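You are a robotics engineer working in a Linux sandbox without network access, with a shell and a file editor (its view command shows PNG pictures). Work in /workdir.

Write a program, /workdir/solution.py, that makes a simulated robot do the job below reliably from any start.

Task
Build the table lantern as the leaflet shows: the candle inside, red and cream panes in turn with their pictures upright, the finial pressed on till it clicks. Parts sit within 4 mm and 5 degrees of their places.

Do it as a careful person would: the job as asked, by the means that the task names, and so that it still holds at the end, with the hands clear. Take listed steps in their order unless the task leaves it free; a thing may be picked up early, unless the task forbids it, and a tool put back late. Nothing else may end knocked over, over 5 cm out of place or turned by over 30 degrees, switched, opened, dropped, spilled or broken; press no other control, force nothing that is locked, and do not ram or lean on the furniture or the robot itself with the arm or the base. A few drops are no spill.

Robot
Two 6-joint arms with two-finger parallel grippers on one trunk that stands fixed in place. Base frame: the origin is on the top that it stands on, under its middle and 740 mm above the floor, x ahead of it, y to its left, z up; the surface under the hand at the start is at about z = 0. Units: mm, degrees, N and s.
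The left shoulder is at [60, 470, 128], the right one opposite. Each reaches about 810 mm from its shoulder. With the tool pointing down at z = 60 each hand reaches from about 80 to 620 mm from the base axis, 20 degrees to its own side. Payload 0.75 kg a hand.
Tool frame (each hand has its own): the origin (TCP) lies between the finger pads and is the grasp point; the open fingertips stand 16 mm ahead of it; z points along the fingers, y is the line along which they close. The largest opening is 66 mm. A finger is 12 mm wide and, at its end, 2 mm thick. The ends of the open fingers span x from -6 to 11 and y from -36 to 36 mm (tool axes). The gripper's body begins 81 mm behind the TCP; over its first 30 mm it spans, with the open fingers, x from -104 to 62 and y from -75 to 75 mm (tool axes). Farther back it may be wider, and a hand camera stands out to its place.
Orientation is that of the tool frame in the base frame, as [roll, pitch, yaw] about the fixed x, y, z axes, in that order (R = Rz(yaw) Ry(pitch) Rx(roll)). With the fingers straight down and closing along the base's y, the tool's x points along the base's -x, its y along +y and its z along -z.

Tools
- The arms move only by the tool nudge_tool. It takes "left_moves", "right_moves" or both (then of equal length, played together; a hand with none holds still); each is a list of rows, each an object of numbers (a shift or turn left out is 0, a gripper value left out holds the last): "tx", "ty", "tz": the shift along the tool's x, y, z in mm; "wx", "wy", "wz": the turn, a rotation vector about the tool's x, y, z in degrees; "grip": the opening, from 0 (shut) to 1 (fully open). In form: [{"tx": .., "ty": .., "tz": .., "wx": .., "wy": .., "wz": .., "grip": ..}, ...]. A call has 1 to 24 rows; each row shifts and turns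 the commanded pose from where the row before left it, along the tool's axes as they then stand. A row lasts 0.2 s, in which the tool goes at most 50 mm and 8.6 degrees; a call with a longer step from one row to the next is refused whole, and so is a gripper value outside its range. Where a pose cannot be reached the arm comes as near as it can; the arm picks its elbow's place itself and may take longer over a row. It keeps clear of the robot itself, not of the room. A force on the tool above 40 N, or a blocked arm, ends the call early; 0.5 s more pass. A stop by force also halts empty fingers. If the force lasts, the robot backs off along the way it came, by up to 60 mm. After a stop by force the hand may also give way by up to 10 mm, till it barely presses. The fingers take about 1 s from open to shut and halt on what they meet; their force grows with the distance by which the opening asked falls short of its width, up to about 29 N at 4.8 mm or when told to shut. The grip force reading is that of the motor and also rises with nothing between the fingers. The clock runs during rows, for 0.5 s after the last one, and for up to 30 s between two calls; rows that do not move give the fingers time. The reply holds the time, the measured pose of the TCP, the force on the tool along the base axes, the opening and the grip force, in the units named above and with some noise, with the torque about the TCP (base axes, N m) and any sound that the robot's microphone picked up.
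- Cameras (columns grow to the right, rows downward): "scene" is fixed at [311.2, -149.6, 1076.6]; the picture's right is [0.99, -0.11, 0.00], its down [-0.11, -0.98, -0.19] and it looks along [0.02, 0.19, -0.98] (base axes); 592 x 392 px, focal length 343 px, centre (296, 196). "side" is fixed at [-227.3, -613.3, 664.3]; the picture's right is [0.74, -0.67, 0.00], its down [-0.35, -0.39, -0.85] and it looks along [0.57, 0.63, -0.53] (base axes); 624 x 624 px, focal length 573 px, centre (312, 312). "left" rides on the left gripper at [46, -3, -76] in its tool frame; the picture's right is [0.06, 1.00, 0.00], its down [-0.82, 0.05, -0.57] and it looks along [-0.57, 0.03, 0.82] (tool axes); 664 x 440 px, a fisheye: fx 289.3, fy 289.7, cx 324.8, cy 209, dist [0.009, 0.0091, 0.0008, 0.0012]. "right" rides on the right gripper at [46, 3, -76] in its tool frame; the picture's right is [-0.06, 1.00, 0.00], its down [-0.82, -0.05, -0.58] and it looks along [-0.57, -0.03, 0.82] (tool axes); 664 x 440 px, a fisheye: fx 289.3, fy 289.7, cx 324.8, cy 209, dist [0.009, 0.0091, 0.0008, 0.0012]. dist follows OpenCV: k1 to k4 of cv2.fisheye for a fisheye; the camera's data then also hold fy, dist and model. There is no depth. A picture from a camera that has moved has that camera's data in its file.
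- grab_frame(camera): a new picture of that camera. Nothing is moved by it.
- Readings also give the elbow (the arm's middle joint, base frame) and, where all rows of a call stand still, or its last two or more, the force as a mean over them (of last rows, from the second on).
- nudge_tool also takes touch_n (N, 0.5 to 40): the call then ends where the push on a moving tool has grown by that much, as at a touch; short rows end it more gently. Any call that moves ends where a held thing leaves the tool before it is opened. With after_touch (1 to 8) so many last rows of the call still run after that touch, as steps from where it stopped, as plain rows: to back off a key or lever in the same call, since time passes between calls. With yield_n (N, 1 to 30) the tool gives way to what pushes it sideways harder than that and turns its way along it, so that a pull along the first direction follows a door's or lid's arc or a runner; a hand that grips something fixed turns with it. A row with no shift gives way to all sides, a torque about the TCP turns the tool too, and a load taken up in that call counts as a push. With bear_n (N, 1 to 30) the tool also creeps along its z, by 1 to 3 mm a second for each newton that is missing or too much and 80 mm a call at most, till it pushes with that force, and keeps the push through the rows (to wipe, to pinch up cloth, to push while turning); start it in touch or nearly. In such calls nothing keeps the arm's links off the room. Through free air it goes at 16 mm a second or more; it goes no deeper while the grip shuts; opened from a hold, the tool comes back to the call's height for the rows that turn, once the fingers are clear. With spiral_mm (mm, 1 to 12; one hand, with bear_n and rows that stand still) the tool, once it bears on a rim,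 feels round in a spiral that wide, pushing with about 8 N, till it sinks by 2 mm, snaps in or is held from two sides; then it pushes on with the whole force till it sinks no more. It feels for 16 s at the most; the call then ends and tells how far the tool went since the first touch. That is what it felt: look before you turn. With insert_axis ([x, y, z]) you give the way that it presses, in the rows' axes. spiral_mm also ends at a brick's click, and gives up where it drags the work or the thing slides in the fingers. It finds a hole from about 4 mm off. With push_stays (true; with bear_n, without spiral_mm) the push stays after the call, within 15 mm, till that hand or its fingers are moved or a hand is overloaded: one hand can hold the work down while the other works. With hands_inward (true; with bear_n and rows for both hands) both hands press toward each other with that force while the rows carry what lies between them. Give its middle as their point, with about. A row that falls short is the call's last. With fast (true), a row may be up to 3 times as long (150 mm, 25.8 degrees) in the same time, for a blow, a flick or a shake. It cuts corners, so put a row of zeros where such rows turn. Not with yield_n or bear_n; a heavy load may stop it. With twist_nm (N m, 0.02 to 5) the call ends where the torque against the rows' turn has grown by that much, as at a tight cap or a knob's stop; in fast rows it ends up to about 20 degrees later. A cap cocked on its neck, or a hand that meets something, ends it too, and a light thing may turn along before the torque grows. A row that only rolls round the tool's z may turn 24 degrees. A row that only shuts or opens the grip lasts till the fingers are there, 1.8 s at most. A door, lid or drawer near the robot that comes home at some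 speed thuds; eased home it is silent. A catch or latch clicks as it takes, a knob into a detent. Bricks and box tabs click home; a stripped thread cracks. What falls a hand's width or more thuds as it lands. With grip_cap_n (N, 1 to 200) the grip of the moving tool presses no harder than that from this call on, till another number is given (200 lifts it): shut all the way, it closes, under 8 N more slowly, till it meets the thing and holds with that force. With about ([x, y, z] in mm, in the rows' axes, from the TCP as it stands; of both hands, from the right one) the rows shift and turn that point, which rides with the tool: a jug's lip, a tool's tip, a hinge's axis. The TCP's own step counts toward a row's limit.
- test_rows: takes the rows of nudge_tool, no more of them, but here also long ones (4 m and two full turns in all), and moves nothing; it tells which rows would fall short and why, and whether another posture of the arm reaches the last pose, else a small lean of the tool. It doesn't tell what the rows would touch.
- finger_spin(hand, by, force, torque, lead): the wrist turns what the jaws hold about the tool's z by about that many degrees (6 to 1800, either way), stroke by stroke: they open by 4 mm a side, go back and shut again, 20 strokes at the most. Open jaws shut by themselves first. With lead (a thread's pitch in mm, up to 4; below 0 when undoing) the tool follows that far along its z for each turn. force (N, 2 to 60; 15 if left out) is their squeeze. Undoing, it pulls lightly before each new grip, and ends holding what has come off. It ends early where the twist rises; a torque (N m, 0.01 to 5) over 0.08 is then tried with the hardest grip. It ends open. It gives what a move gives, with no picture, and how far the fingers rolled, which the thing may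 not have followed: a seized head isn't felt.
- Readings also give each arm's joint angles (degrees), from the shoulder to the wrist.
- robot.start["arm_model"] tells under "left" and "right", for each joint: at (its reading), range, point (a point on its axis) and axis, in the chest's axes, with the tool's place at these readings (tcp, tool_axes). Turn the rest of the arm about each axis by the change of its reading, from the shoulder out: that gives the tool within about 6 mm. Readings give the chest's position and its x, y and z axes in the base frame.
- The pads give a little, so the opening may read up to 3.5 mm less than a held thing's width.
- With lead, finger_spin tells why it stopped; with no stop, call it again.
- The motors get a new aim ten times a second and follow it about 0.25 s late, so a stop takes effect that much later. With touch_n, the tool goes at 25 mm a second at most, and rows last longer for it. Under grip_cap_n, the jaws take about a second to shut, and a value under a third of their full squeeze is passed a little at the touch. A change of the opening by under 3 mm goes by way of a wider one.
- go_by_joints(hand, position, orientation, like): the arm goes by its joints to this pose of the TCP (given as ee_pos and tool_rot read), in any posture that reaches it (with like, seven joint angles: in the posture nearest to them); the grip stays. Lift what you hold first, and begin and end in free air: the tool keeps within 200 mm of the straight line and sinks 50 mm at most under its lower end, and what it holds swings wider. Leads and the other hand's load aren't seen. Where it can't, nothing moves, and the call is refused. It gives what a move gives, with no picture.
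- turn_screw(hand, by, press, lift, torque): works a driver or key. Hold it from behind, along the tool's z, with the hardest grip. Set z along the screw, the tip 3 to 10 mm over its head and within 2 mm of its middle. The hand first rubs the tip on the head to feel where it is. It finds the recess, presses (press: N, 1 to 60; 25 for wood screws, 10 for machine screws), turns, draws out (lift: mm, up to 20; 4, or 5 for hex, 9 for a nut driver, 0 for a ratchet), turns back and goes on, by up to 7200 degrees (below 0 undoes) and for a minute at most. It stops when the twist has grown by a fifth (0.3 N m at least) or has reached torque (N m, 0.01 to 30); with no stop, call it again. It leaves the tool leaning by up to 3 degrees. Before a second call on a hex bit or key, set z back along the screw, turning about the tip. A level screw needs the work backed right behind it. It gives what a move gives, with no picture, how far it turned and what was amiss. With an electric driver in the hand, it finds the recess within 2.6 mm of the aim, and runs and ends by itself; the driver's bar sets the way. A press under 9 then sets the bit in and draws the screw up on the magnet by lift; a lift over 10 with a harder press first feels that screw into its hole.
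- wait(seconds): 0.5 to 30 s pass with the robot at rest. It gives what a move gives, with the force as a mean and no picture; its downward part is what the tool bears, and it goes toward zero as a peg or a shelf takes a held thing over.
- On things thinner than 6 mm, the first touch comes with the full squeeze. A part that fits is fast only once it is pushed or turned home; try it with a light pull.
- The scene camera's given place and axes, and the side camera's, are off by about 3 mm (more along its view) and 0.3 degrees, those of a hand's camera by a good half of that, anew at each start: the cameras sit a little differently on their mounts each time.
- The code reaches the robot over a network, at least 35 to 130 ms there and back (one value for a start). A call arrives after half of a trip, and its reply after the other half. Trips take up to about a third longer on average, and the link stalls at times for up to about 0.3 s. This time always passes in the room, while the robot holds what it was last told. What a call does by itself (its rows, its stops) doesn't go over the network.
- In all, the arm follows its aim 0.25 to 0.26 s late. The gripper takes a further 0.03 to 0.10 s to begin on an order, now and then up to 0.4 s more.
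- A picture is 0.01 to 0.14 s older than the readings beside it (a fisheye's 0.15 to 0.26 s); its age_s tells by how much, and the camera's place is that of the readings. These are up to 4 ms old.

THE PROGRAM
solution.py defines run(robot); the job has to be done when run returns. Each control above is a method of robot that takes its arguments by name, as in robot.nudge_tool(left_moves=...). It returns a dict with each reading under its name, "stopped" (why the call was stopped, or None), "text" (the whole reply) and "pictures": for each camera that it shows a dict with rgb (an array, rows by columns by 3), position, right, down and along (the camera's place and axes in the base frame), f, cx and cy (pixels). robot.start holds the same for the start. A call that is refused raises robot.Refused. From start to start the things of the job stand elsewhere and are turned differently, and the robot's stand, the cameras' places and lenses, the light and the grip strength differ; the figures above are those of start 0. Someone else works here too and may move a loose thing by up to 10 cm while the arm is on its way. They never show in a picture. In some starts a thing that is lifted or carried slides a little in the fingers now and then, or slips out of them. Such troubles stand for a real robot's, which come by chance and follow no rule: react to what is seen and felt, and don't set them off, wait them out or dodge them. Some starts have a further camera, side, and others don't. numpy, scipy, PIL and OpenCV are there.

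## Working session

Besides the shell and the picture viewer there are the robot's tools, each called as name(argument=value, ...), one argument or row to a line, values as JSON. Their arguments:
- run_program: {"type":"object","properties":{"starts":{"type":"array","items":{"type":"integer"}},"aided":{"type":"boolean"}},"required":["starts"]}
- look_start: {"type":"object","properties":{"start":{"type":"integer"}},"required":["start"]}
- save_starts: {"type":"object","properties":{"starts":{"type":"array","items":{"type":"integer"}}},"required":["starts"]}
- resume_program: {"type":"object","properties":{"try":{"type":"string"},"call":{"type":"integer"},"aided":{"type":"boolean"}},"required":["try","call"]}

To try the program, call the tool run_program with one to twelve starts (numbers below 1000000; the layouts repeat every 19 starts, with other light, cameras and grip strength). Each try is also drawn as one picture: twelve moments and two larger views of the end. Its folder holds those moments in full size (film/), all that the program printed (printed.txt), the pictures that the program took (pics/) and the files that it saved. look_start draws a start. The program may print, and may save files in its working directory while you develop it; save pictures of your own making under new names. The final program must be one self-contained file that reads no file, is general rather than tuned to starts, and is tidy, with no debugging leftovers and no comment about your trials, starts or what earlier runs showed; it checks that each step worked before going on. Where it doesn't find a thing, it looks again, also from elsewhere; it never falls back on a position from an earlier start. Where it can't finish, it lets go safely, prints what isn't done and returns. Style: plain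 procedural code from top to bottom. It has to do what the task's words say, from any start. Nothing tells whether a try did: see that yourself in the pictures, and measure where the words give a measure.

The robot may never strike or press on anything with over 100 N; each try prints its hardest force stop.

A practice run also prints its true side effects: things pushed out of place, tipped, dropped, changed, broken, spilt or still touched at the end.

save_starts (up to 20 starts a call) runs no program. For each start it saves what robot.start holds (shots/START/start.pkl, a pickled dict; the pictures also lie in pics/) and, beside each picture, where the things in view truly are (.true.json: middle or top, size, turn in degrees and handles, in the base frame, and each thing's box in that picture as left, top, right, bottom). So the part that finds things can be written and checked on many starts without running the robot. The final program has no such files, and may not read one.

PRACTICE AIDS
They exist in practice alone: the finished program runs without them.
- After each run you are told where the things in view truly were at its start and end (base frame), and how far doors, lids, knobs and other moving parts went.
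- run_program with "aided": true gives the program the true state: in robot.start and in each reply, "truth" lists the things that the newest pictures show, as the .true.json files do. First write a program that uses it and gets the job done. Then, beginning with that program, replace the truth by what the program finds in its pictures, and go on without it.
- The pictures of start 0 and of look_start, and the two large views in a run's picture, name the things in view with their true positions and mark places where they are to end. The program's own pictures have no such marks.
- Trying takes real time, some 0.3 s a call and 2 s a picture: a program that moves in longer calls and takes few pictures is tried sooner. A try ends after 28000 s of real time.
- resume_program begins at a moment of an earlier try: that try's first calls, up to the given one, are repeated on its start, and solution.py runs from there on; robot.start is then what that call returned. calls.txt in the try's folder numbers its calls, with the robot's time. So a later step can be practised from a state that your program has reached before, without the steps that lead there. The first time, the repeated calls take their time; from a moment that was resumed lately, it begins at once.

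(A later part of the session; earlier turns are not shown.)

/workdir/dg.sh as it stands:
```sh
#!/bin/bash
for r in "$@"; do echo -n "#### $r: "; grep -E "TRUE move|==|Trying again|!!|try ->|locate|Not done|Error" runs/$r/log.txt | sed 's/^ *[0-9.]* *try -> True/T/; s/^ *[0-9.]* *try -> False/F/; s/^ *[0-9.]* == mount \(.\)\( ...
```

run_program(
  starts=[300,301,302,303,304,305,306,307,308,309,310,311],
  aided=true,
)

```text
start 300: the program ran to its end; ended at 912 s after 687 calls; force stops 0; side effects: none; picture: runs/025_start300/film.png
truly, at the start (base frame, mm): lantern plinth middle [263.0, 35.0, 13.0], turned 100.0 degrees; battery candle middle [185.0, -327.0, 43.0], turned 40.0 degrees; lantern post middle [191.0, 422.0, 69.0], turned -90.0 degrees; red pane middle [296.0, 400.0, 62.0], turned -90.0 degrees; lantern post middle [191.0, 377.0, 69.0], turned -90.0 degrees; cream pane middle [386.0, 400.0, 62.0], turned -90.0 degrees; lantern post middle [191.0, 332.0, 69.0], turned -90.0 degrees; red pane middle [296.0, 310.0, 62.0], turned -90.0 degrees; lantern post middle [191.0, 287.0, 69.0], turned -90.0 degrees; cream pane middle [386.0, 310.0, 62.0], turned -90.0 degrees; lantern post middle [191.0, 242.0, 69.0], turned -90.0 degrees; red pane middle [296.0, 220.0, 62.0], turned -90.0 degrees; lantern post middle [191.0, 197.0, 69.0], turned -90.0 degrees; cream pane middle [386.0, 220.0, 62.0], turned -90.0 degrees; lantern roof middle [327.0, -275.0, 41.0], turned 86.0 degrees; brass finial middle [96.0, -104.0, 20.0], turned 140.0 degrees
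truly, at the end (base frame, mm): lantern plinth middle [263.0, 35.0, 13.0], turned 100.0 degrees; battery candle middle [263.0, 36.0, 48.0], turned 171.0 degrees; lantern post middle [252.0, 100.0, 76.0], turned -35.0 degrees; red pane middle [228.0, 77.0, 67.0], turned -140.0 degrees; lantern post middle [201.0, 58.0, 76.0], turned -35.0 degrees; cream pane middle [283.0, 89.0, 67.0], turned 160.0 degrees; lantern post middle [314.0, 77.0, 76.0], turned -5.0 degrees; red pane middle [319.0, 45.0, 67.0], turned -80.0 degrees; lantern post middle [213.0, -7.0, 76.0], turned -5.0 degrees; cream pane middle [207.0, 26.0, 67.0], turned -80.0 degrees; lantern post middle [325.0, 12.0, 76.0], turned -36.0 degrees; red pane middle [244.0, -18.0, 67.0], turned -21.0 degrees; lantern post middle [275.0, -30.0, 76.0], turned -7.0 degrees; cream pane middle [299.0, -9.0, 67.0], turned -140.0 degrees; lantern roof middle [264.0, 35.0, 162.0], turned 100.0 degrees; brass finial middle [264.0, 35.0, 204.0], turned -165.0 degrees
The lantern is built.

start 301: the program ran to its end; ended at 922 s after 661 calls; force stops 0; side effects: none; picture: runs/025_start301/film.png
truly, at the start (base frame, mm): lantern plinth middle [338.0, 37.0, 13.0], turned -85.0 degrees; battery candle middle [177.0, 47.0, 38.0], turned 89.0 degrees; lantern post middle [228.0, 416.0, 69.0], turned -87.0 degrees; red pane middle [334.0, 399.0, 62.0], turned -87.0 degrees; lantern post middle [230.0, 371.0, 69.0], turned -87.0 degrees; cream pane middle [423.0, 403.0, 62.0], turned -87.0 degrees; lantern post middle [232.0, 326.0, 69.0], turned -87.0 degrees; red pane middle [338.0, 309.0, 62.0], turned -87.0 degrees; lantern post middle [234.0, 281.0, 69.0], turned -87.0 degrees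; cream pane middle [428.0, 313.0, 62.0], turned -87.0 degrees; lantern post middle [236.0, 236.0, 69.0], turned -87.0 degrees; red pane middle [342.0, 219.0, 62.0], turned -87.0 degrees; lantern post middle [238.0, 192.0, 69.0], turned -87.0 degrees; cream pane middle [432.0, 223.0, 62.0], turned -87.0 degrees; lantern roof middle [274.0, -213.0, 41.0], turned -2.0 degrees; brass finial middle [177.0, -323.0, 25.0], turned 147.0 degrees
truly, at the end (base frame, mm): lantern plinth middle [285.0, 36.0, 13.0], turned -87.0 degrees; battery candle middle [285.0, 36.0, 48.0], turned 45.0 degrees; lantern post middle [280.0, 102.0, 76.0], turned -27.0 degrees; red pane middle [253.0, 83.0, 67.0], turned -147.0 degrees; lantern post middle [226.0, 65.0, 76.0], turned -26.0 degrees; cream pane middle [310.0, 87.0, 67.0], turned 153.0 degrees; lantern post middle [340.0, 72.0, 76.0], turned 141.0 degrees; red pane middle [344.0, 39.0, 67.0], turned -87.0 degrees; lantern post middle [230.0, 0.0, 76.0], turned 168.0 degrees; cream pane middle [227.0, 32.0, 67.0], turned -87.0 degrees; lantern post middle [344.0, 6.0, 76.0], turned -171.0 degrees; red pane middle [258.0, -18.0, 67.0], turned 153.0 degrees; lantern post middle [289.0, -30.0, 76.0], turned 160.0 degrees; cream pane middle [316.0, -12.0, 67.0], turned -147.0 degrees; lantern roof middle [285.0, 36.0, 162.0], turned 34.0 degrees; brass finial middle [285.0, 36.0, 204.0], turned -124.0 degrees
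The lantern is built.

start 302: the program ran to its end; ended at 872 s after 626 calls; force stops 0; side effects: none; picture: runs/025_start302/film.png
truly, at the start (base frame, mm): lantern plinth middle [186.0, 14.0, 13.0], turned -175.0 degrees; battery candle middle [348.0, 37.0, 38.0], turned -66.0 degrees; lantern post middle [191.0, 372.0, 69.0], turned -90.0 degrees; red pane middle [296.0, 350.0, 62.0], turned -90.0 degrees; lantern post middle [191.0, 327.0, 69.0], turned -90.0 degrees; cream pane middle [386.0, 350.0, 62.0], turned -90.0 degrees; lantern post middle [191.0, 282.0, 69.0], turned -90.0 degrees; red pane middle [296.0, 260.0, 62.0], turned -90.0 degrees; lantern post middle [191.0, 237.0, 69.0], turned -90.0 degrees; cream pane middle [386.0, 260.0, 62.0], turned -90.0 degrees; lantern post middle [191.0, 192.0, 69.0], turned -90.0 degrees; red pane middle [296.0, 170.0, 62.0], turned -90.0 degrees; lantern post middle [191.0, 147.0, 69.0], turned -90.0 degrees; cream pane middle [386.0, 170.0, 62.0], turned -90.0 degrees; lantern roof middle [323.0, -280.0, 41.0], turned -90.0 degrees; brass finial middle [81.0, -129.0, 20.0], turned 168.0 degrees
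truly, at the end (base frame, mm): lantern plinth middle [186.0, 14.0, 13.0], turned -175.0 degrees; battery candle middle [186.0, 14.0, 48.0], turned -61.0 degrees; lantern post middle [149.0, 68.0, 76.0], turned -41.0 degrees; red pane middle [132.0, 39.0, 67.0], turned -115.0 degrees; lantern post middle [214.0, 73.0, 76.0], turned 20.0 degrees; cream pane middle [181.0, 71.0, 67.0], turned -175.0 degrees; lantern post middle [120.0, 8.0, 76.0], turned -100.0 degrees; red pane middle [235.0, 48.0, 67.0], turned -55.0 degrees; lantern post middle [252.0, 19.0, 76.0], turned 5.0 degrees; cream pane middle [140.0, -19.0, 67.0], turned 125.0 degrees; lantern post middle [158.0, -46.0, 76.0], turned -41.0 degrees; red pane middle [192.0, -43.0, 67.0], turned 5.0 degrees; lantern post middle [224.0, -41.0, 76.0], turned -70.0 degrees; cream pane middle [238.0, -10.0, 67.0], turned -115.0 degrees; lantern roof middle [185.0, 14.0, 162.0], turned -55.0 degrees; brass finial middle [185.0, 14.0, 204.0], turned 158.0 degrees
The lantern is built.

start 303: the program ran to its end; ended at 924 s after 684 calls; force stops 0; side effects: none; picture: runs/025_start303/film.png
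truly, at the start (base frame, mm): lantern plinth middle [255.0, -26.0, 13.0], turned 79.0 degrees; battery candle middle [134.0, -190.0, 38.0], turned 10.0 degrees; lantern post middle [241.0, 372.0, 69.0], turned -90.0 degrees; red pane middle [346.0, 350.0, 62.0], turned -90.0 degrees; lantern post middle [241.0, 327.0, 69.0], turned -90.0 degrees; cream pane middle [436.0, 350.0, 62.0], turned -90.0 degrees; lantern post middle [241.0, 282.0, 69.0], turned -90.0 degrees; red pane middle [346.0, 260.0, 62.0], turned -90.0 degrees; lantern post middle [241.0, 237.0, 69.0], turned -90.0 degrees; cream pane middle [436.0, 260.0, 62.0], turned -90.0 degrees; lantern post middle [241.0, 192.0, 69.0], turned -90.0 degrees; red pane middle [346.0, 170.0, 62.0], turned -90.0 degrees; lantern post middle [241.0, 147.0, 69.0], turned -90.0 degrees; cream pane middle [436.0, 170.0, 62.0], turned -90.0 degrees; lantern roof middle [373.0, -280.0, 41.0], turned -90.0 degrees; brass finial middle [255.0, -288.0, 25.0], turned -143.0 degrees
truly, at the end (base frame, mm): lantern plinth middle [246.0, 16.0, 13.0], turned 76.0 degrees; battery candle middle [246.0, 15.0, 48.0], turned -94.0 degrees; lantern post middle [199.0, 62.0, 76.0], turned -29.0 degrees; red pane middle [189.0, 31.0, 67.0], turned -104.0 degrees; lantern post middle [263.0, 80.0, 76.0], turned -14.0 degrees; cream pane middle [231.0, 71.0, 67.0], turned -165.0 degrees; lantern post middle [183.0, -2.0, 76.0], turned -44.0 degrees; red pane middle [288.0, 59.0, 67.0], turned 136.0 degrees; lantern post middle [310.0, 34.0, 76.0], turned 1.0 degrees; cream pane middle [206.0, -26.0, 67.0], turned 136.0 degrees; lantern post middle [230.0, -48.0, 76.0], turned -30.0 degrees; red pane middle [263.0, -41.0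, 67.0], turned 16.0 degrees; lantern post middle [294.0, -30.0, 76.0], turned -89.0 degrees; cream pane middle [304.0, 1.0, 67.0], turned -104.0 degrees; lantern roof middle [247.0, 15.0, 162.0], turned -44.0 degrees; brass finial middle [247.0, 15.0, 204.0], turned 157.0 degrees
The lantern is built.

start 304: the program ran to its end; ended at 887 s after 674 calls; force stops 0; side effects: none; picture: runs/025_start304/film.png
truly, at the start (base frame, mm): lantern plinth middle [362.0, -28.0, 13.0], turned -86.0 degrees; battery candle middle [194.0, -83.0, 38.0], turned 151.0 degrees; lantern post middle [241.0, 372.0, 69.0], turned -90.0 degrees; red pane middle [346.0, 350.0, 62.0], turned -90.0 degrees; lantern post middle [241.0, 327.0, 69.0], turned -90.0 degrees; cream pane middle [436.0, 350.0, 62.0], turned -90.0 degrees; lantern post middle [241.0, 282.0, 69.0], turned -90.0 degrees; red pane middle [346.0, 260.0, 62.0], turned -90.0 degrees; lantern post middle [241.0, 237.0, 69.0], turned -90.0 degrees; cream pane middle [436.0, 260.0, 62.0], turned -90.0 degrees; lantern post middle [241.0, 192.0, 69.0], turned -90.0 degrees; red pane middle [346.0, 170.0, 62.0], turned -90.0 degrees; lantern post middle [241.0, 147.0, 69.0], turned -90.0 degrees; cream pane middle [436.0, 170.0, 62.0], turned -90.0 degrees; lantern roof middle [352.0, -305.0, 41.0], turned -93.0 degrees; brass finial middle [193.0, -185.0, 25.0], turned 65.0 degrees
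truly, at the end (base frame, mm): lantern plinth middle [255.0, 26.0, 13.0], turned -86.0 degrees; battery candle middle [254.0, 25.0, 48.0], turned 140.0 degrees; lantern post middle [250.0, 92.0, 76.0], turned -26.0 degrees; red pane middle [223.0, 73.0, 67.0], turned -146.0 degrees; lantern post middle [196.0, 55.0, 76.0], turned -26.0 degrees; cream pane middle [280.0, 77.0, 67.0], turned 154.0 degrees; lantern post middle [310.0, 63.0, 76.0], turned -11.0 degrees; red pane middle [314.0, 29.0, 67.0], turned -86.0 degrees; lantern post middle [200.0, -11.0, 76.0], turned -27.0 degrees; cream pane middle [198.0, 22.0, 67.0], turned -87.0 degrees; lantern post middle [314.0, -4.0, 76.0], turned 49.0 degrees; red pane middle [229.0, -25.0, 67.0], turned -26.0 degrees; lantern post middle [259.0, -40.0, 76.0], turned -102.0 degrees; cream pane middle [288.0, -24.0, 67.0], turned -146.0 degrees; lantern roof middle [254.0, 26.0, 162.0], turned -26.0 degrees; brass finial middle [254.0, 26.0, 204.0], turned 159.0 degrees
The lantern is built.

start 305: the program ran to its end; ended at 976 s after 696 calls; force stops 0; side effects: none; picture: runs/025_start305/film.png
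truly, at the start (base frame, mm): lantern plinth middle [329.0, -9.0, 13.0], turned -79.0 degrees; battery candle middle [139.0, -270.0, 38.0], turned 69.0 degrees; lantern post middle [241.0, 372.0, 69.0], turned -90.0 degrees; red pane middle [346.0, 350.0, 62.0], turned -90.0 degrees; lantern post middle [241.0, 327.0, 69.0], turned -90.0 degrees; cream pane middle [436.0, 350.0, 62.0], turned -90.0 degrees; lantern post middle [241.0, 282.0, 69.0], turned -90.0 degrees; red pane middle [346.0, 260.0, 62.0], turned -90.0 degrees; lantern post middle [241.0, 237.0, 69.0], turned -90.0 degrees; cream pane middle [436.0, 260.0, 62.0], turned -90.0 degrees; lantern post middle [241.0, 192.0, 69.0], turned -90.0 degrees; red pane middle [346.0, 170.0, 62.0], turned -90.0 degrees; lantern post middle [241.0, 147.0, 69.0], turned -90.0 degrees; cream pane middle [436.0, 170.0, 62.0], turned -90.0 degrees; lantern roof middle [320.0, -324.0, 41.0], turned 123.0 degrees; brass finial middle [456.0, -95.0, 20.0], turned 2.0 degrees
truly, at the end (base frame, mm): lantern plinth middle [238.0, 21.0, 13.0], turned -79.0 degrees; battery candle middle [238.0, 21.0, 48.0], turned -41.0 degrees; lantern post middle [226.0, 87.0, 76.0], turned -34.0 degrees; red pane middle [201.0, 65.0, 67.0], turned -139.0 degrees; lantern post middle [176.0, 43.0, 76.0], turned -20.0 degrees; cream pane middle [257.0, 75.0, 67.0], turned 161.0 degrees; lantern post middle [288.0, 65.0, 76.0], turned 160.0 degrees; red pane middle [294.0, 32.0, 67.0], turned -79.0 degrees; lantern post middle [188.0, -22.0, 76.0], turned 176.0 degrees; cream pane middle [182.0, 11.0, 67.0], turned -79.0 degrees; lantern post middle [300.0, 0.0, 76.0], turned -169.0 degrees; red pane middle [220.0, -33.0, 67.0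], turned 161.0 degrees; lantern post middle [251.0, -43.0, 76.0], turned -109.0 degrees; cream pane middle [274.0, -21.0, 67.0], turned -139.0 degrees; lantern roof middle [238.0, 22.0, 162.0], turned 101.0 degrees; brass finial middle [238.0, 22.0, 204.0], turned 29.0 degrees
The lantern is built.

start 306: the program ran to its end; ended at 1047 s after 754 calls; force stops 0; side effects: none; picture: runs/025_start306/film.png
truly, at the start (base frame, mm): lantern plinth middle [356.0, 37.0, 13.0], turned 84.0 degrees; battery candle middle [235.0, 111.0, 38.0], turned 91.0 degrees; lantern post middle [241.0, 422.0, 69.0], turned -90.0 degrees; red pane middle [346.0, 400.0, 62.0], turned -90.0 degrees; lantern post middle [241.0, 377.0, 69.0], turned -90.0 degrees; cream pane middle [436.0, 400.0, 62.0], turned -90.0 degrees; lantern post middle [241.0, 332.0, 69.0], turned -90.0 degrees; red pane middle [346.0, 310.0, 62.0], turned -90.0 degrees; lantern post middle [241.0, 287.0, 69.0], turned -90.0 degrees; cream pane middle [436.0, 310.0, 62.0], turned -90.0 degrees; lantern post middle [241.0, 242.0, 69.0], turned -90.0 degrees; red pane middle [346.0, 220.0, 62.0], turned -90.0 degrees; lantern post middle [241.0, 197.0, 69.0], turned -90.0 degrees; cream pane middle [436.0, 220.0, 62.0], turned -90.0 degrees; lantern roof middle [346.0, -262.0, 41.0], turned -98.0 degrees; brass finial middle [189.0, -346.0, 25.0], turned -125.0 degrees
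truly, at the end (base frame, mm): lantern plinth middle [280.0, 42.0, 13.0], turned 84.0 degrees; battery candle middle [279.0, 41.0, 48.0], turned 9.0 degrees; lantern post middle [226.0, 81.0, 76.0], turned 129.0 degrees; red pane middle [221.0, 48.0, 67.0], turned -96.0 degrees; lantern post middle [287.0, 108.0, 76.0], turned 144.0 degrees; cream pane middle [256.0, 94.0, 67.0], turned -156.0 degrees; lantern post middle [220.0, 15.0, 76.0], turned 115.0 degrees; red pane middle [313.0, 88.0, 67.0], turned 145.0 degrees; lantern post middle [340.0, 68.0, 76.0], turned 174.0 degrees; cream pane middle [247.0, -2.0, 67.0], turned 144.0 degrees; lantern post middle [273.0, -24.0, 76.0], turned -171.0 degrees; red pane middle [304.0, -13.0, 67.0], turned -156.0 degrees; lantern post middle [334.0, 3.0, 76.0], turned -81.0 degrees; cream pane middle [339.0, 35.0, 67.0], turned -96.0 degrees; lantern roof middle [281.0, 42.0, 162.0], turned -36.0 degrees; brass finial middle [281.0, 42.0, 204.0], turned 36.0 degrees
The lantern is built.

start 307: the program ran to its end; ended at 900 s after 652 calls; force stops 0; side effects: none; picture: runs/025_start307/film.png
truly, at the start (base frame, mm): lantern plinth middle [289.0, -9.0, 13.0], turned -88.0 degrees; battery candle middle [119.0, 41.0, 38.0], turned 50.0 degrees; lantern post middle [181.0, 363.0, 69.0], turned -88.0 degrees; red pane middle [286.0, 345.0, 62.0], turned -88.0 degrees; lantern post middle [182.0, 318.0, 69.0], turned -88.0 degrees; cream pane middle [376.0, 348.0, 62.0], turned -88.0 degrees; lantern post middle [184.0, 273.0, 69.0], turned -88.0 degrees; red pane middle [290.0, 255.0, 62.0], turned -88.0 degrees; lantern post middle [185.0, 228.0, 69.0], turned -88.0 degrees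; cream pane middle [379.0, 258.0, 62.0], turned -88.0 degrees; lantern post middle [187.0, 183.0, 69.0], turned -88.0 degrees; red pane middle [293.0, 165.0, 62.0], turned -88.0 degrees; lantern post middle [189.0, 138.0, 69.0], turned -88.0 degrees; cream pane middle [383.0, 168.0, 62.0], turned -88.0 degrees; lantern roof middle [285.0, -301.0, 41.0], turned -46.0 degrees; brass finial middle [119.0, -317.0, 20.0], turned 167.0 degrees
truly, at the end (base frame, mm): lantern plinth middle [232.0, 20.0, 13.0], turned -86.0 degrees; battery candle middle [231.0, 19.0, 48.0], turned -67.0 degrees; lantern post middle [228.0, 86.0, 76.0], turned -41.0 degrees; red pane middle [199.0, 69.0, 67.0], turned 34.0 degrees; lantern post middle [172.0, 49.0, 76.0], turned 18.0 degrees; cream pane middle [257.0, 71.0, 67.0], turned 154.0 degrees; lantern post middle [287.0, 57.0, 76.0], turned 139.0 degrees; red pane middle [291.0, 24.0, 67.0], turned -86.0 degrees; lantern post middle [177.0, -17.0, 76.0], turned 154.0 degrees; cream pane middle [175.0, 16.0, 67.0], turned -86.0 degrees; lantern post middle [291.0, -9.0, 76.0], turned -146.0 degrees; red pane middle [207.0, -31.0, 67.0], turned 154.0 degrees; lantern post middle [236.0, -46.0, 76.0], turned 154.0 degrees; cream pane middle [264.0, -28.0, 67.0], turned -146.0 degrees; lantern roof middle [231.0, 20.0, 162.0], turned 34.0 degrees; brass finial middle [231.0, 20.0, 204.0], turned 50.0 degrees
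The lantern is built.

start 308: the program ran to its end; ended at 927 s after 675 calls; force stops 0; side effects: none; picture: runs/025_start308/film.png
truly, at the start (base frame, mm): lantern plinth middle [367.0, 33.0, 13.0], turned -64.0 degrees; battery candle middle [164.0, 56.0, 38.0], turned 98.0 degrees; lantern post middle [291.0, 422.0, 69.0], turned -90.0 degrees; red pane middle [396.0, 400.0, 62.0], turned -90.0 degrees; lantern post middle [291.0, 377.0, 69.0], turned -90.0 degrees; cream pane middle [486.0, 400.0, 62.0], turned -90.0 degrees; lantern post middle [291.0, 332.0, 69.0], turned -90.0 degrees; red pane middle [396.0, 310.0, 62.0], turned -90.0 degrees; lantern post middle [291.0, 287.0, 69.0], turned -90.0 degrees; cream pane middle [486.0, 310.0, 62.0], turned -90.0 degrees; lantern post middle [291.0, 242.0, 69.0], turned -90.0 degrees; red pane middle [396.0, 220.0, 62.0], turned -90.0 degrees; lantern post middle [291.0, 197.0, 69.0], turned -90.0 degrees; cream pane middle [486.0, 220.0, 62.0], turned -90.0 degrees; lantern roof middle [425.0, -219.0, 41.0], turned 100.0 degrees; brass finial middle [201.0, -138.0, 20.0], turned 74.0 degrees
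truly, at the end (base frame, mm): lantern plinth middle [286.0, 42.0, 13.0], turned -63.0 degrees; battery candle middle [285.0, 43.0, 48.0], turned 94.0 degrees; lantern post middle [256.0, 102.0, 76.0], turned 131.0 degrees; red pane middle [238.0, 74.0, 67.0], turned -124.0 degrees; lantern post middle [220.0, 46.0, 76.0], turned 132.0 degrees; cream pane middle [290.0, 99.0, 67.0], turned 177.0 degrees; lantern post middle [322.0, 97.0, 76.0], turned 162.0 degrees; red pane middle [337.0, 68.0, 67.0], turned -64.0 degrees; lantern post middle [249.0, -12.0, 76.0], turned -93.0 degrees; cream pane middle [234.0, 17.0, 67.0], turned 116.0 degrees; lantern post middle [351.0, 39.0, 76.0], turned -124.0 degrees; red pane middle [283.0, -15.0, 67.0], turned 177.0 degrees; lantern post middle [315.0, -17.0, 76.0], turned -108.0 degrees; cream pane middle [333.0, 11.0, 67.0], turned -123.0 degrees; lantern roof middle [287.0, 42.0, 162.0], turned 117.0 degrees; brass finial middle [287.0, 42.0, 204.0], turned 70.0 degrees
The lantern is built.

start 309: the program ran to its end; ended at 953 s after 684 calls; force stops 0; side effects: none; picture: runs/025_start309/film.png
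truly, at the start (base frame, mm): lantern plinth middle [292.0, -24.0, 13.0], turned -98.0 degrees; battery candle middle [-4.0, -183.0, 38.0], turned 149.0 degrees; lantern post middle [191.0, 372.0, 69.0], turned -90.0 degrees; red pane middle [296.0, 350.0, 62.0], turned -90.0 degrees; lantern post middle [191.0, 327.0, 69.0], turned -90.0 degrees; cream pane middle [386.0, 350.0, 62.0], turned -90.0 degrees; lantern post middle [191.0, 282.0, 69.0], turned -90.0 degrees; red pane middle [296.0, 260.0, 62.0], turned -90.0 degrees; lantern post middle [191.0, 237.0, 69.0], turned -90.0 degrees; cream pane middle [386.0, 260.0, 62.0], turned -90.0 degrees; lantern post middle [191.0, 192.0, 69.0], turned -90.0 degrees; red pane middle [296.0, 170.0, 62.0], turned -90.0 degrees; lantern post middle [191.0, 147.0, 69.0], turned -90.0 degrees; cream pane middle [386.0, 170.0, 62.0], turned -90.0 degrees; lantern roof middle [323.0, -280.0, 41.0], turned -90.0 degrees; brass finial middle [71.0, -139.0, 20.0], turned 82.0 degrees
truly, at the end (base frame, mm): lantern plinth middle [247.0, 25.0, 13.0], turned -95.0 degrees; battery candle middle [246.0, 25.0, 48.0], turned 175.0 degrees; lantern post middle [253.0, 91.0, 76.0], turned -21.0 degrees; red pane middle [281.0, 74.0, 67.0], turned -35.0 degrees; lantern post middle [193.0, 63.0, 76.0], turned -6.0 degrees; cream pane middle [224.0, 75.0, 67.0], turned -155.0 degrees; lantern post middle [307.0, 53.0, 76.0], turned 25.0 degrees; red pane middle [190.0, 30.0, 67.0], turned -95.0 degrees; lantern post middle [187.0, -3.0, 76.0], turned -5.0 degrees; cream pane middle [304.0, 19.0, 67.0], turned -95.0 degrees; lantern post middle [301.0, -13.0, 76.0], turned -140.0 degrees; red pane middle [271.0, -27.0, 67.0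], turned 25.0 degrees; lantern post middle [241.0, -41.0, 76.0], turned -139.0 degrees; cream pane middle [214.0, -22.0, 67.0], turned 145.0 degrees; lantern roof middle [247.0, 25.0, 162.0], turned -35.0 degrees; brass finial middle [247.0, 25.0, 204.0], turned 93.0 degrees
The lantern is built.

start 310: the program ran to its end; ended at 946 s after 705 calls; force stops 0; side effects: none; picture: runs/025_start310/film.png
truly, at the start (base frame, mm): lantern plinth middle [229.0, -12.0, 13.0], turned -20.0 degrees; battery candle middle [-12.0, -195.0, 38.0], turned -121.0 degrees; lantern post middle [191.0, 372.0, 69.0], turned -90.0 degrees; red pane middle [296.0, 350.0, 62.0], turned -90.0 degrees; lantern post middle [191.0, 327.0, 69.0], turned -90.0 degrees; cream pane middle [386.0, 350.0, 62.0], turned -90.0 degrees; lantern post middle [191.0, 282.0, 69.0], turned -90.0 degrees; red pane middle [296.0, 260.0, 62.0], turned -90.0 degrees; lantern post middle [191.0, 237.0, 69.0], turned -90.0 degrees; cream pane middle [386.0, 260.0, 62.0], turned -90.0 degrees; lantern post middle [191.0, 192.0, 69.0], turned -90.0 degrees; red pane middle [296.0, 170.0, 62.0], turned -90.0 degrees; lantern post middle [191.0, 147.0, 69.0], turned -90.0 degrees; cream pane middle [386.0, 170.0, 62.0], turned -90.0 degrees; lantern roof middle [323.0, -280.0, 41.0], turned -90.0 degrees; brass finial middle [204.0, -281.0, 25.0], turned 78.0 degrees
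truly, at the end (base frame, mm): lantern plinth middle [230.0, 12.0, 13.0], turned -21.0 degrees; battery candle middle [230.0, 11.0, 48.0], turned -67.0 degrees; lantern post middle [220.0, 77.0, 76.0], turned -21.0 degrees; red pane middle [195.0, 56.0, 67.0], turned 39.0 degrees; lantern post middle [169.0, 35.0, 76.0], turned -6.0 degrees; cream pane middle [250.0, 64.0, 67.0], turned 159.0 degrees; lantern post middle [282.0, 53.0, 76.0], turned 9.0 degrees; red pane middle [287.0, 21.0, 67.0], turned -81.0 degrees; lantern post middle [179.0, -29.0, 76.0], turned -6.0 degrees; cream pane middle [174.0, 3.0, 67.0], turned -81.0 degrees; lantern post middle [292.0, -12.0, 76.0], turned 144.0 degrees; red pane middle [209.0, -44.0, 67.0], turned -21.0 degrees; lantern post middle [241.0, -53.0, 76.0], turned 159.0 degrees; cream pane middle [268.0, -34.0, 67.0], turned -141.0 degrees; lantern roof middle [229.0, 12.0, 162.0], turned -81.0 degrees; brass finial middle [229.0, 12.0, 204.0], turned -169.0 degrees
The lantern is built.

start 311: the program ran to its end; ended at 986 s after 687 calls; force stops 0; side effects: none; picture: runs/025_start311/film.png
truly, at the start (base frame, mm): lantern plinth middle [252.0, -3.0, 13.0], turned 174.0 degrees; battery candle middle [53.0, -82.0, 38.0], turned 32.0 degrees; lantern post middle [141.0, 372.0, 69.0], turned -90.0 degrees; red pane middle [246.0, 350.0, 62.0], turned -90.0 degrees; lantern post middle [141.0, 327.0, 69.0], turned -90.0 degrees; cream pane middle [336.0, 350.0, 62.0], turned -90.0 degrees; lantern post middle [141.0, 282.0, 69.0], turned -90.0 degrees; red pane middle [246.0, 260.0, 62.0], turned -90.0 degrees; lantern post middle [141.0, 237.0, 69.0], turned -90.0 degrees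; cream pane middle [336.0, 260.0, 62.0], turned -90.0 degrees; lantern post middle [141.0, 192.0, 69.0], turned -90.0 degrees; red pane middle [246.0, 170.0, 62.0], turned -90.0 degrees; lantern post middle [141.0, 147.0, 69.0], turned -90.0 degrees; cream pane middle [336.0, 170.0, 62.0], turned -90.0 degrees; lantern roof middle [273.0, -280.0, 41.0], turned -90.0 degrees; brass finial middle [20.0, -293.0, 20.0], turned -38.0 degrees
truly, at the end (base frame, mm): lantern plinth middle [209.0, 20.0, 13.0], turned 175.0 degrees; battery candle middle [210.0, 20.0, 48.0], turned 26.0 degrees; lantern post middle [181.0, 80.0, 76.0], turned -49.0 degrees; red pane middle [161.0, 54.0, 67.0], turned 55.0 degrees; lantern post middle [247.0, 75.0, 76.0], turned 24.0 degrees; cream pane middle [214.0, 75.0, 67.0], turned 175.0 degrees; lantern post middle [144.0, 26.0, 76.0], turned 10.0 degrees; red pane middle [263.0, 46.0, 67.0], turned 115.0 degrees; lantern post middle [275.0, 15.0, 76.0], turned -5.0 degrees; cream pane middle [158.0, -4.0, 67.0], turned 115.0 degrees; lantern post middle [172.0, -34.0, 76.0], turned 25.0 degrees; red pane middle [204.0, -36.0, 67.0], turned -5.0 degrees; lantern post middle [238.0, -40.0, 76.0], turned 25.0 degrees; cream pane middle [256.0, -13.0, 67.0], turned -125.0 degrees; lantern roof middle [210.0, 20.0, 162.0], turned 175.0 degrees; brass finial middle [210.0, 20.0, 204.0], turned -178.0 degrees
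The lantern is built.
```

```bash
cd /workdir && ./dg.sh $(cd runs; ls -d 025*) && cp -r src bak/src_025
```

```text
#### 025_start300: Lpl Lro Lfi Lca ca:FFFT Lfi re:T re:T re:T cr:T cr:T cr:T po:T po:T po:T po:T po:T po:T ro:794.6 !! stopped in row 3 (right hand):the held thing left the tool; the commanded pose is now the measured one | None [[0.5, -0.8, 1.1], [0.9, 0.5, 3.3]] [21.4, 0.0] <the roof slipped out of the fingers.> ro:Lro 799.5 TRUE move lantern roof [327.0, -275.0, 41.0] 86.0 -> [326.0, -276.0, 41.0] 84.0 0 T fi:T snap 
#### 025_start301: Lpl Lro Lfi Lca 116.8 TRUE move lantern plinth [338.0, 37.0, 13.0] -85.0 -> [285.0, 36.0, 13.0] -87.0 0 116.8 TRUE move battery candle [177.0, 47.0, 38.0] 89.0 -> [167.0, 47.0, 38.0] 90.0 0 ca:T Lfi re:T re:T re:T cr:T cr:T cr:T po:T po:T po:T po:T po:T po:T ro:T 867.9 TRUE move lantern roof [285.0, 36.0, 166.0] 34.0 -> [285.0, 36.0, 162.0] 34.0 0 fi:T snap 916.5 TRUE move brass finial [284.0, 35.0, 205.0] -124.0 -> [285.0, 36.0, 204.0] -124.0 0 
#### 025_start302: Lpl Lro Lfi Lca ca:T Lfi re:T re:T re:T cr:T cr:T cr:T po:T po:T po:T po:T po:T po:T ro:T fi:T snap 
#### 025_start303: Lpl Lro Lfi Lca 94.6 TRUE move lantern plinth [255.0, -26.0, 13.0] 79.0 -> [246.0, 16.0, 13.0] 76.0 0 ca:T Lfi re:T re:T re:T cr:FT cr:FFT cr:T po:T po:T po:T po:T po:T po:T ro:T fi:T snap 
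#### 025_start304: Lpl Lro Lfi Lca 101.5 TRUE move lantern plinth [362.0, -28.0, 13.0] -86.0 -> [255.0, 26.0, 13.0] -86.0 0 ca:T Lfi 145.6 == set_aside finial Lfi 182.9 TRUE move brass finial [113.0, -146.0, 57.0] 155.0 -> [113.0, -145.0, 20.0] 155.0 0 re:T re:T re:T cr:T cr:FT cr:T po:T po:FT po:T po:T po:T po:T ro:T fi:T snap 
#### 025_start305: Lpl Lro Lfi Lca 102.1 TRUE move lantern plinth [329.0, -9.0, 13.0] -79.0 -> [238.0, 21.0, 13.0] -79.0 0 ca:FFT Lfi re:FT re:T re:T cr:T cr:T cr:T po:T po:T po:T po:T po:T po:T ro:T 921.4 TRUE move lantern roof [237.0, 23.0, 164.0] 101.0 -> [238.0, 22.0, 162.0] 101.0 0 fi:T snap 971.1 TRUE move brass finial [237.0, 22.0, 207.0] 29.0 -> [238.0, 22.0, 204.0] 29.0 0 
#### 025_start306: Lpl Lro Lfi Lca 73.9 == set_aside candle Lca 115.8 TRUE move battery candle [111.0, 133.0, 75.0] -14.0 -> [109.0, 133.0, 38.0] -14.0 0 149.7 TRUE move lantern plinth [356.0, 37.0, 13.0] 84.0 -> [280.0, 42.0, 13.0] 84.0 0 ca:T Lfi re:T re:FFFT re:T cr:T cr:FT cr:T po:T po:T po:T po:T po:T po:T ro:T fi:FT snap 
#### 025_start307: Lpl Lro Lfi Lca 101.0 TRUE move lantern plinth [289.0, -9.0, 13.0] -88.0 -> [232.0, 20.0, 13.0] -86.0 0 101.0 TRUE move battery candle [119.0, 41.0, 38.0] 50.0 -> [116.0, 42.0, 38.0] 49.0 0 ca:T Lfi re:T re:T re:T cr:T cr:T cr:T po:T po:FT po:T po:T po:T po:T ro:T fi:T snap 894.6 TRUE move brass finial [231.0, 19.0, 206.0] 50.0 -> [231.0, 20.0, 204.0] 50.0 0 
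#### 025_start308: Lpl Lro Lfi Lca 102.8 TRUE move lantern plinth [367.0, 33.0, 13.0] -64.0 -> [286.0, 42.0, 13.0] -63.0 0 ca:T Lfi re:T re:T re:T cr:T cr:T cr:T po:T po:T po:FT po:T po:T po:T ro:T 872.1 TRUE move lantern roof [288.0, 41.0, 164.0] 116.0 -> [287.0, 42.0, 162.0] 116.0 0 fi:T snap 
#### 025_start309: Lpl Lro Lfi Lca 104.1 TRUE move lantern plinth [292.0, -24.0, 13.0] -98.0 -> [247.0, 25.0, 13.0] -95.0 0 ca:T Lfi re:T re:T re:FFT cr:T cr:FT cr:T po:T po:T po:T po:T po:FT po:T ro:T fi:T snap 
#### 025_start310: Lpl Lro Lfi Lca 90.3 TRUE move lantern plinth [229.0, -12.0, 13.0] -20.0 -> [230.0, 12.0, 13.0] -21.0 0 ca:T Lfi re:T re:T re:T cr:FFFT cr:FFFF <the cream pane 2 does not go into its place.> cr:T cr:T po:T po:T po:T po:T po:T po:T ro:T fi:T snap 941.3 TRUE move brass finial [228.0, 11.0, 207.0] -169.0 -> [229.0, 12.0, 204.0] -169.0 0 
#### 025_start311: Lpl Lro Lfi Lca 103.3 TRUE move lantern plinth [252.0, -3.0, 13.0] 174.0 -> [209.0, 20.0, 13.0] 175.0 0 ca:T Lfi re:T re:T re:FFT cr:T cr:T cr:T po:T po:T po:T po:T po:T po:T ro:T fi:T snap 
```

View /workdir/runs/025_start304/film.png

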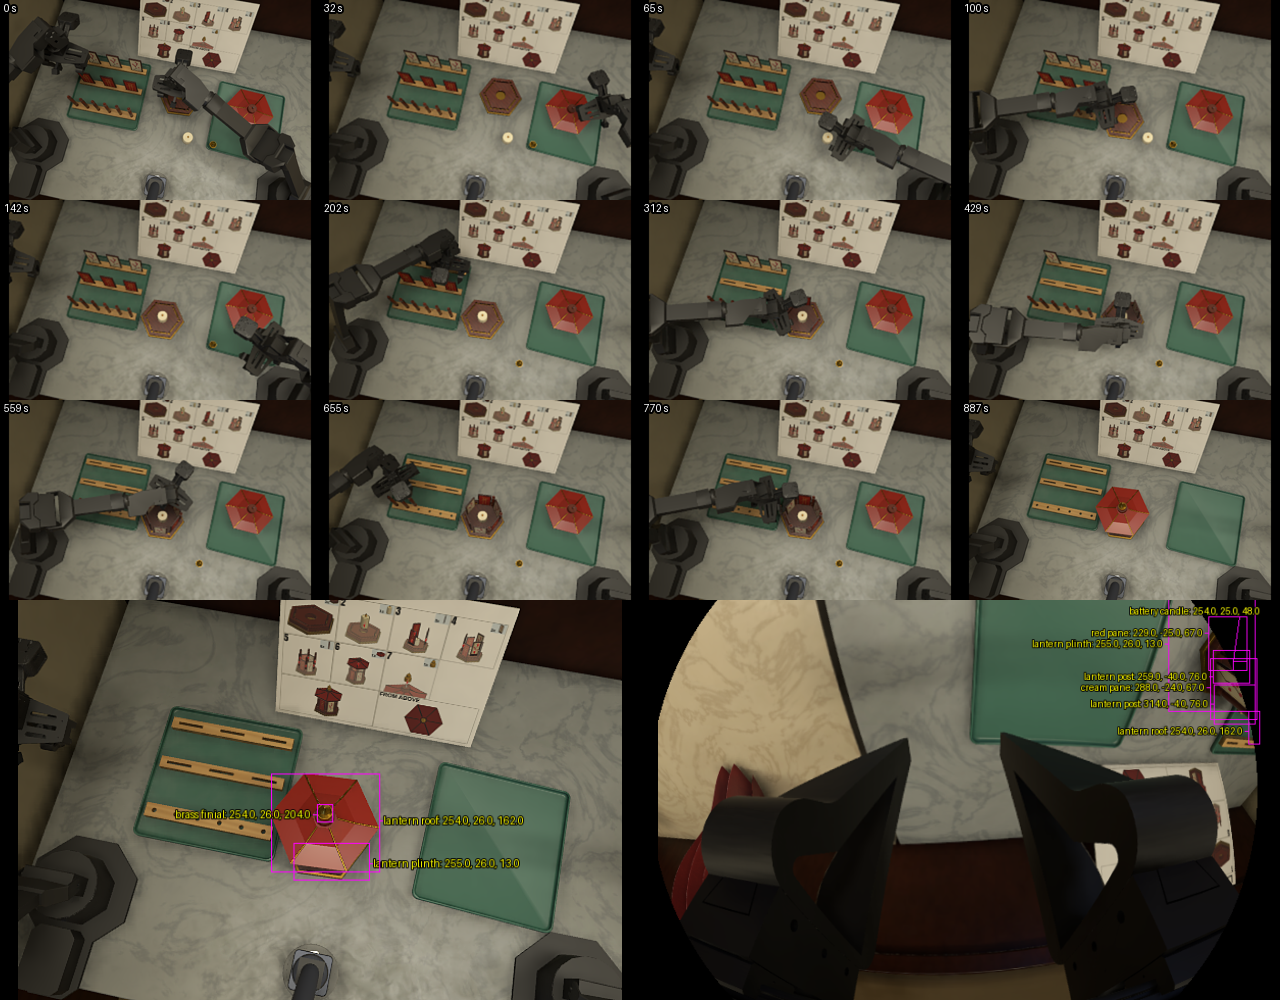

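```bash
cd /workdir && grep -B3 -A1 "left the tool" runs/0{19,20,21,25}*/log.txt | cut -c1-260; sed -n '/drag_plinth/,/== mount candle/p' runs/025_start301/log.txt | cut -c1-200
```

```text
runs/019_start17/log.txt-     fit 123 roof 0.84 359 [ 0.05 -0.15 -0.43 -0.07  0.06  0.03]
runs/019_start17/log.txt- 893.5   settle [-0.25  0.   -0.68] [ 0.31 -0.3   0.08]
runs/019_start17/log.txt- 895.1   grip right 0 33.1
runs/019_start17/log.txt: 897.6 !! stopped in row 1 (right hand): the held thing left the tool; the commanded pose is now the measured one | None [[0.5, 0.8, 1.3], [2.2, 2.2, 2.5]] [22.3, 0.0]
runs/019_start17/log.txt-Trouble: the roof slipped out of the fingers.
--
runs/020_start198/log.txt-Trouble: the finial slipped out of the fingers.
runs/020_start198/log.txt- 876.6 == mount finial
runs/020_start198/log.txt- 876.6 locate finial
runs/020_start198/log.txt: 877.5 !! stopped in row 1 (right hand): the held thing left the tool; the commanded pose is now the measured one | None [[-0.2, 0.6, 0.3], [0.6, -1.1, 3.1]] [22.2, 0.0]
runs/020_start198/log.txt:Trouble: the right arm was held up (stopped in row 1 (right hand): the held thing left the tool; the commanded pose is now the measured one).
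runs/020_start198/log.txt- 877.5 == mount finial
--
runs/025_start300/log.txt-     fit 123 roof 0.86 355 [-0.3   0.35 -0.04  0.17  0.19 -0.25]
runs/025_start300/log.txt- 790.4   settle [ 0.11 -0.3   0.04] [ 0.21 -0.09 -0.5 ]
runs/025_start300/log.txt- 791.9   grip right 0 33.1
runs/025_start300/log.txt: 794.6 !! stopped in row 3 (right hand): the held thing left the tool; the commanded pose is now the measured one | None [[0.5, -0.8, 1.1], [0.9, 0.5, 3.3]] [21.4, 0.0]
runs/025_start300/log.txt- 796.6   grip right 60 59.9
  77.4 drag_plinth [295.  40.]
  80.0   grip right 66 66.1
  83.7   travel left [270. 470. 268.] [ 0.37 -2.83 -0.37] [ -0. -34. 115.   3.  89.   2.]
  88.2   travel right [292.  35. 100.] [-4.83  4.28 -0.02] [ 65.  47.  42.  -0.  94. -31.]
     fit 12 plinth 1.00 288 [ 0.    0.04 -0.15  0.2  -0.11  0.07]
  95.3   settle [ 0.73 -0.71 -3.3 ] [ 0.01  0.1  -0.06]
     fit 13 plinth 0.99 311 [ 0.48  0.45  0.15  0.15 -0.06  0.04]
  98.5   go_on [-0.17  0.82  3.96  0.32 -0.07  0.06] [0.9, 0.9, 1.8]
 100.1   grip right 0 52.8
 104.1   go_on [20.1  -8.6   0.02 -0.38 -0.85 -2.25] [12.5, 7.4, 2.6]
 106.3   go_on [16.58 -9.9   0.14 -0.59 -0.42 -3.06] [18.0, 9.0, 3.8]
 107.9   go_on [-10.32  -0.64   0.84  -0.65   0.19  -1.27] [5.5, -12.0, -0.5]
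 111.2   grip right 66 66.1
 115.7   travel right [268.   5. 171.] [-2.09  0.15 -3.36] [66. 22. 72.  1. 74. -2.]
 116.8 TRUE move lantern plinth [338.0, 37.0, 13.0] -85.0 -> [285.0, 36.0, 13.0] -87.0 0
 116.8 TRUE move battery candle [177.0, 47.0, 38.0] 89.0 -> [167.0, 47.0, 38.0] 90.0 0
     fit 14 plinth 1.00 357 [ 0.68 -2.25  0.21 -0.12  0.07 -1.52]
 116.8 == mount candle
```

```bash
cd /workdir && cat lay.py && head -c 1800 t17.py && grep -l "fake(" *.py && for f in $(grep -l "fake(" t*.py); do echo "--- $f"; cat $f; done
```

```text
from dv import *
def things(s):
    out={}
    for f in sorted(glob.glob(f'shots/{s}/pics/*.true.json')):
        for t in json.load(open(f))['things']:
            key=(t['name'],tuple(np.round(t['centre'][:2])))
            out[key]=t
    return list(out.values())
def layout(s):
    th=things(s);L={}
    for n,k in [('lantern plinth','plinth'),('lantern roof','roof'),('battery candle','candle'),('brass finial','finial')]:
        a=[t for t in th if t['name']==n]
        L[k]=flat(*a[0]['centre'][:2],a[0]['foot_top_z'][0],a[0]['yaw']) if a else None
    red=sorted([t for t in th if t['name']=='red pane'],key=lambda t:t['centre'][1])
    if len(red)==3:
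        d=np.array(red[2]['centre'])-red[0]['centre']
        L['rack']=flat(*red[1]['centre'][:2],0,np.degrees(np.arctan2(-d[0],d[1])))
    return L
if __name__=='__main__':
    for s in range(19):
        L=layout(s);st=pickle.load(open(f'shots/{s}/start.pkl','rb'))
        sl=np.array(st['arm_model']['left']['point'][1]);sr=np.array(st['arm_model']['right']['point'][1])
        f=lambda T:'(%4.0f %4.0f %2.0f %4.0f)'%(*T[:3,3],yaw_of(T)) if T is not None else 'None'
        print(s,*[k[:3]+f(L.get(k)) for k in('rack','plinth','roof','candle','finial')],'dL %.0f dR %.0f'%(norm(L['plinth'][:2,3]-sl[:2]),norm(L['plinth'][:2,3]-sr[:2])),sl,st['right_ee_pos'])
# coverage of lying parts: rolled till they stop or touch something
from off import *
import off
rng=np.random.default_rng(int(sys.argv[1]))
def scene(s,n):
    L=layout(s);st=pickle.load(open(f'shots/{s}/start.pkl','rb'))
    class R: start=st
    w=make_world(R)
    for m in('plinth','rack','roof'): set_thing(w,m,L[m],1,1)
    w['tray']=L['rack']@flat(-17,-538);w['leaflet']=L['rack']@flat(160,-250)
    for j,at in enumerate(RACKED_PANES): add_part(w,'pane%d'%j,'pane','rack',at)
    for j,at in enumerate(RACKED_POSTS): add_part(w,'post%d'%j,'post','rack',at)
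    add_part(w,'roof','roof','roof',np.eye(4))
    for m in('candle','finial'): add_part(w,m,m,None,resting(L[m]))
    if not plinth_within(w,492,568,182): set_thing(w,'plinth',flat(*building_place(w),0,yaw_of(L['plinth'])),1,1)
    if n=='finial':
        for p,seat in zip(w['parts'][:12]+[part_named(w,'candle')],PANE_SEATS+POST_SEATS+[CANDLE_SEAT]): p.update(frame='plinth',at=seat)
        set_thing(w,'roof',thing_pose(w,'plinth')@ROOF_SEAT,1,1)
    return w,L
bad=0
for k in range(int(sys.argv[2])):
    s=int(rng.integers(19));n=('candle','finial','finial')[k%3]
    w,L=scene(s,n);p=part_named(w,n)
    A=stacked(work_bodies(w,[n])+tray_bodies(w)+wall_bodies(w))
    skin=np.r_[p['skin'],column(p['skin'][:,0].max()+.3,0,15 if n=='finial' else 57,36)]
    for _ in range(200):
        xy=L[n][:2,3]+rng.uniform(-20,20,2)*(1+_/10);yaw=rng.uniform(0,360);T=flat(*xy,level_at(w,xy),yaw)@tipped(p,90)
        if distances(A,apply(T,skin)).min()>0.3 and level_at(w,xy)<10: break
    step=pose(apply(flat(0,0,0,yaw),(0,1,0)));far=rng.uniform(0,140)
    for _ in range(int(far)):
        if distances(A,apply(step@T,skin)).min()<0: break
        T=step@T
    p['at']=T;t=time.time();out=[];xy=T[:2,3]
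    def g(w,p,plan): got.updateoff.py
```

```bash
cd /workdir && python3 lay.py; ls -la t1*.py t2*.py | head -30; tail -c 900 t17.py
```

```text
0 rac( 346  260  0    0) pli( 362  -28  0  -86) roo( 352 -305  5  -93) can( 194  -83  0  151) fin( 193 -185  5   65) dL 582 dR 535 [ 60. 470.   0.] [289.2, 5.3, 215.0]
1 rac( 346  260  0    0) pli( 329   -9  0  -79) roo( 320 -324  5  123) can( 139 -270  0   69) fin( 456  -95  0    2) dL 549 dR 534 [ 60. 470.   0.] [395.4, -470.5, 203.5]
2 rac( 346  310  0    0) pli( 356   37  0   84) roo( 346 -262  5  -98) can( 235  111  0   91) fin( 189 -346  5 -125) dL 525 dR 587 [ 60. 470.   0.] [395.4, -470.4, 203.1]
3 rac( 290  255  0    2) pli( 289   -9  0  -88) roo( 285 -301  5  -46) can( 119   41  0   50) fin( 119 -317  0  167) dL 531 dR 515 [ 60. 470.   0.] [288.0, -16.5, 215.4]
4 rac( 396  310  0    0) pli( 367   33  0  -64) roo( 425 -219  5  100) can( 164   56  0   98) fin( 201 -138  0   74) dL 534 dR 589 [ 60. 470.   0.] [395.6, -470.4, 203.6]
5 rac( 296  260  0    0) pli( 292  -24  0  -98) roo( 323 -280  5  -90) can(  -4 -183  0  149) fin(  71 -139  0   82) dL 546 dR 503 [ 60. 470.   0.] [395.2, -469.2, 203.0]
6 rac( 296  260  0    0) pli( 229  -12  0  -20) roo( 323 -280  5  -90) can( -12 -195  0 -121) fin( 204 -281  5   78) dL 511 dR 488 [ 60. 470.   0.] [289.0, 0.7, 216.2]
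7 rac( 246  260  0    0) pli( 252   -3  0  174) roo( 273 -280  5  -90) can(  53  -82  0   32) fin(  20 -293  0  -38) dL 510 dR 505 [ 60. 470.   0.] [395.5, -469.9, 203.2]
8 rac( 274  256  0    2) pli( 260  -19  0    1) roo( 323 -280  5  -90) can(  90 -164  0 -127) fin( 111 -299  0 -130) dL 528 dR 493 [ 60. 470.   0.] [288.3, 8.5, 218.8]
9 rac( 246  260  0    0) pli( 272  -28  0  -81) roo( 273 -280  5  -90) can(  56 -157  0 -116) fin(  81  -48  0  145) dL 541 dR 490 [ 60. 470.   0.] [395.6, -469.3, 203.6]
10 rac( 346  260  0    0) pli( 385    3  0   87) roo( 375 -347  5  179) can( 122 -240  0   74) fin( 158   43  0  -41) dL 569 dR 574 [ 60. 470.   0.] [289.0, -6.5, 215.9]
11 rac( 346  310  0    0) pli( 173   41  0  -29) roo( 373 -230  5  -90) can( 239 -129  5 -109) fin(  11 -154  0   60) dL 444 dR 523 [ 60. 470.   0.] [395.6, -469.9, 203.2]
12 rac( 346  310  0    0) pli( 356   37  0  -92) roo( 355 -248  5  -97) can( 204 -277  5  103) fin( 219  -55  0    9) dL 525 dR 587 [ 60. 470.   0.] [395.3, -469.2, 203.4]
13 rac( 285  258  0    2) pli( 197  -17  0  106) roo( 323 -280  5  -90) can( 357   -7  0   83) fin(  85 -242  0   30) dL 506 dR 473 [ 60. 470.   0.] [289.2, -1.7, 216.1]
14 rac( 346  310  0    0) pli( 184   33  0  -25) roo( 373 -230  5  -90) can( 143 -148  0   14) fin( 388   76  0   88) dL 454 dR 518 [ 60. 470.   0.] [395.4, -469.0, 203.3]
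15 rac( 296  310  0    0) pli( 263   35  0  100) roo( 327 -275  5   86) can( 185 -327  5   40) fin(  96 -104  0  140) dL 480 dR 544 [ 60. 470.   0.] [395.3, -469.5, 203.1]
16 rac( 338  309  0    3) pli( 338   37  0  -85) roo( 274 -213  5   -2) can( 177   47  0   89) fin( 177 -323  5  147) dL 515 dR 578 [ 60. 470.   0.] [288.6, -10.5, 215.8]
17 rac( 296  260  0    0) pli( 186   14  0 -175) roo( 323 -280  5  -90) can( 348   37  0  -66) fin(  81 -129  0  168) dL 473 dR 500 [ 60. 470.   0.] [394.9, -470.0, 203.3]
18 rac( 346  260  0    0) pli( 255  -26  0   79) roo( 373 -280  5  -90) can( 134 -190  0   10) fin( 255 -288  5 -143) dL 533 dR 485 [ 60. 470.   0.] [289.0, -6.1, 216.4]
-rw-r--r-- 1 agent agent  976 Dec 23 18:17 t1.py
-rw-r--r-- 1 agent agent  346 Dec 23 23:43 t10.py
-rw-r--r-- 1 agent agent 1290 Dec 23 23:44 t11.py
-rw-r--r-- 1 agent agent  450 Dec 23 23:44 t12.py
-rw-r--r-- 1 agent agent 1014 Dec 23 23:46 t13.py
-rw-r--r-- 1 agent agent  821 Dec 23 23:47 t14.py
-rw-r--r-- 1 agent agent 1369 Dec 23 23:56 t15.py
-rw-r--r-- 1 agent agent  366 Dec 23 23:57 t16.py
-rw-r--r-- 1 agent agent 2523 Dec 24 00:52 t17.py
-rw-r--r-- 1 agent agent 1073 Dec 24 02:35 t18.py
-rw-r--r-- 1 agent agent  506 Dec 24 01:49 t19.py
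-rw-r--r-- 1 agent agent  448 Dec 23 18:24 t2.py
-rw-r--r-- 1 agent agent 1431 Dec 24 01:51 t20.py
-rw-r--r-- 1 agent agent  738 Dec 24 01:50 t21.py
-rw-r--r-- 1 agent agent  463 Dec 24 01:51 t22.py
or _ in range(int(far)):
        if distances(A,apply(step@T,skin)).min()<0: break
        T=step@T
    p['at']=T;t=time.time();out=[];xy=T[:2,3]
    def g(w,p,plan): got.update(plan);raise Trouble('ok')
    core.grip=g
    for again in range(3):
        got={};p['found']=True
        try: set_aside(w,p)
        except Trouble as e: pass
        out+=['| %.1f'%got['cost'],got['side'],got['hold']['style'],'%.1f'%got['hold']['cost'],round(lean_of(got['hold']['grasp']@np.diag([1,-1,-1,1]))),got['hold']['tilt'],got['turn'],got['goal'][:2,3].round()] if got else ['NONE']
        if not got or got['hold']['style']!='lying': break
        p['at']=resting(got['goal']@got['end']@pose(rng.uniform(-5,5,3)*(0,1,1),(rng.uniform(-8,8),0,0)))
    bad+=not got
    print(s,n,xy.round(),round(wrap(yaw)),'room %.0f'%distances(A,apply(T,skin)).min(),*out,'%.0fs'%(time.time()-t),flush=True)
print('bad',bad)
```

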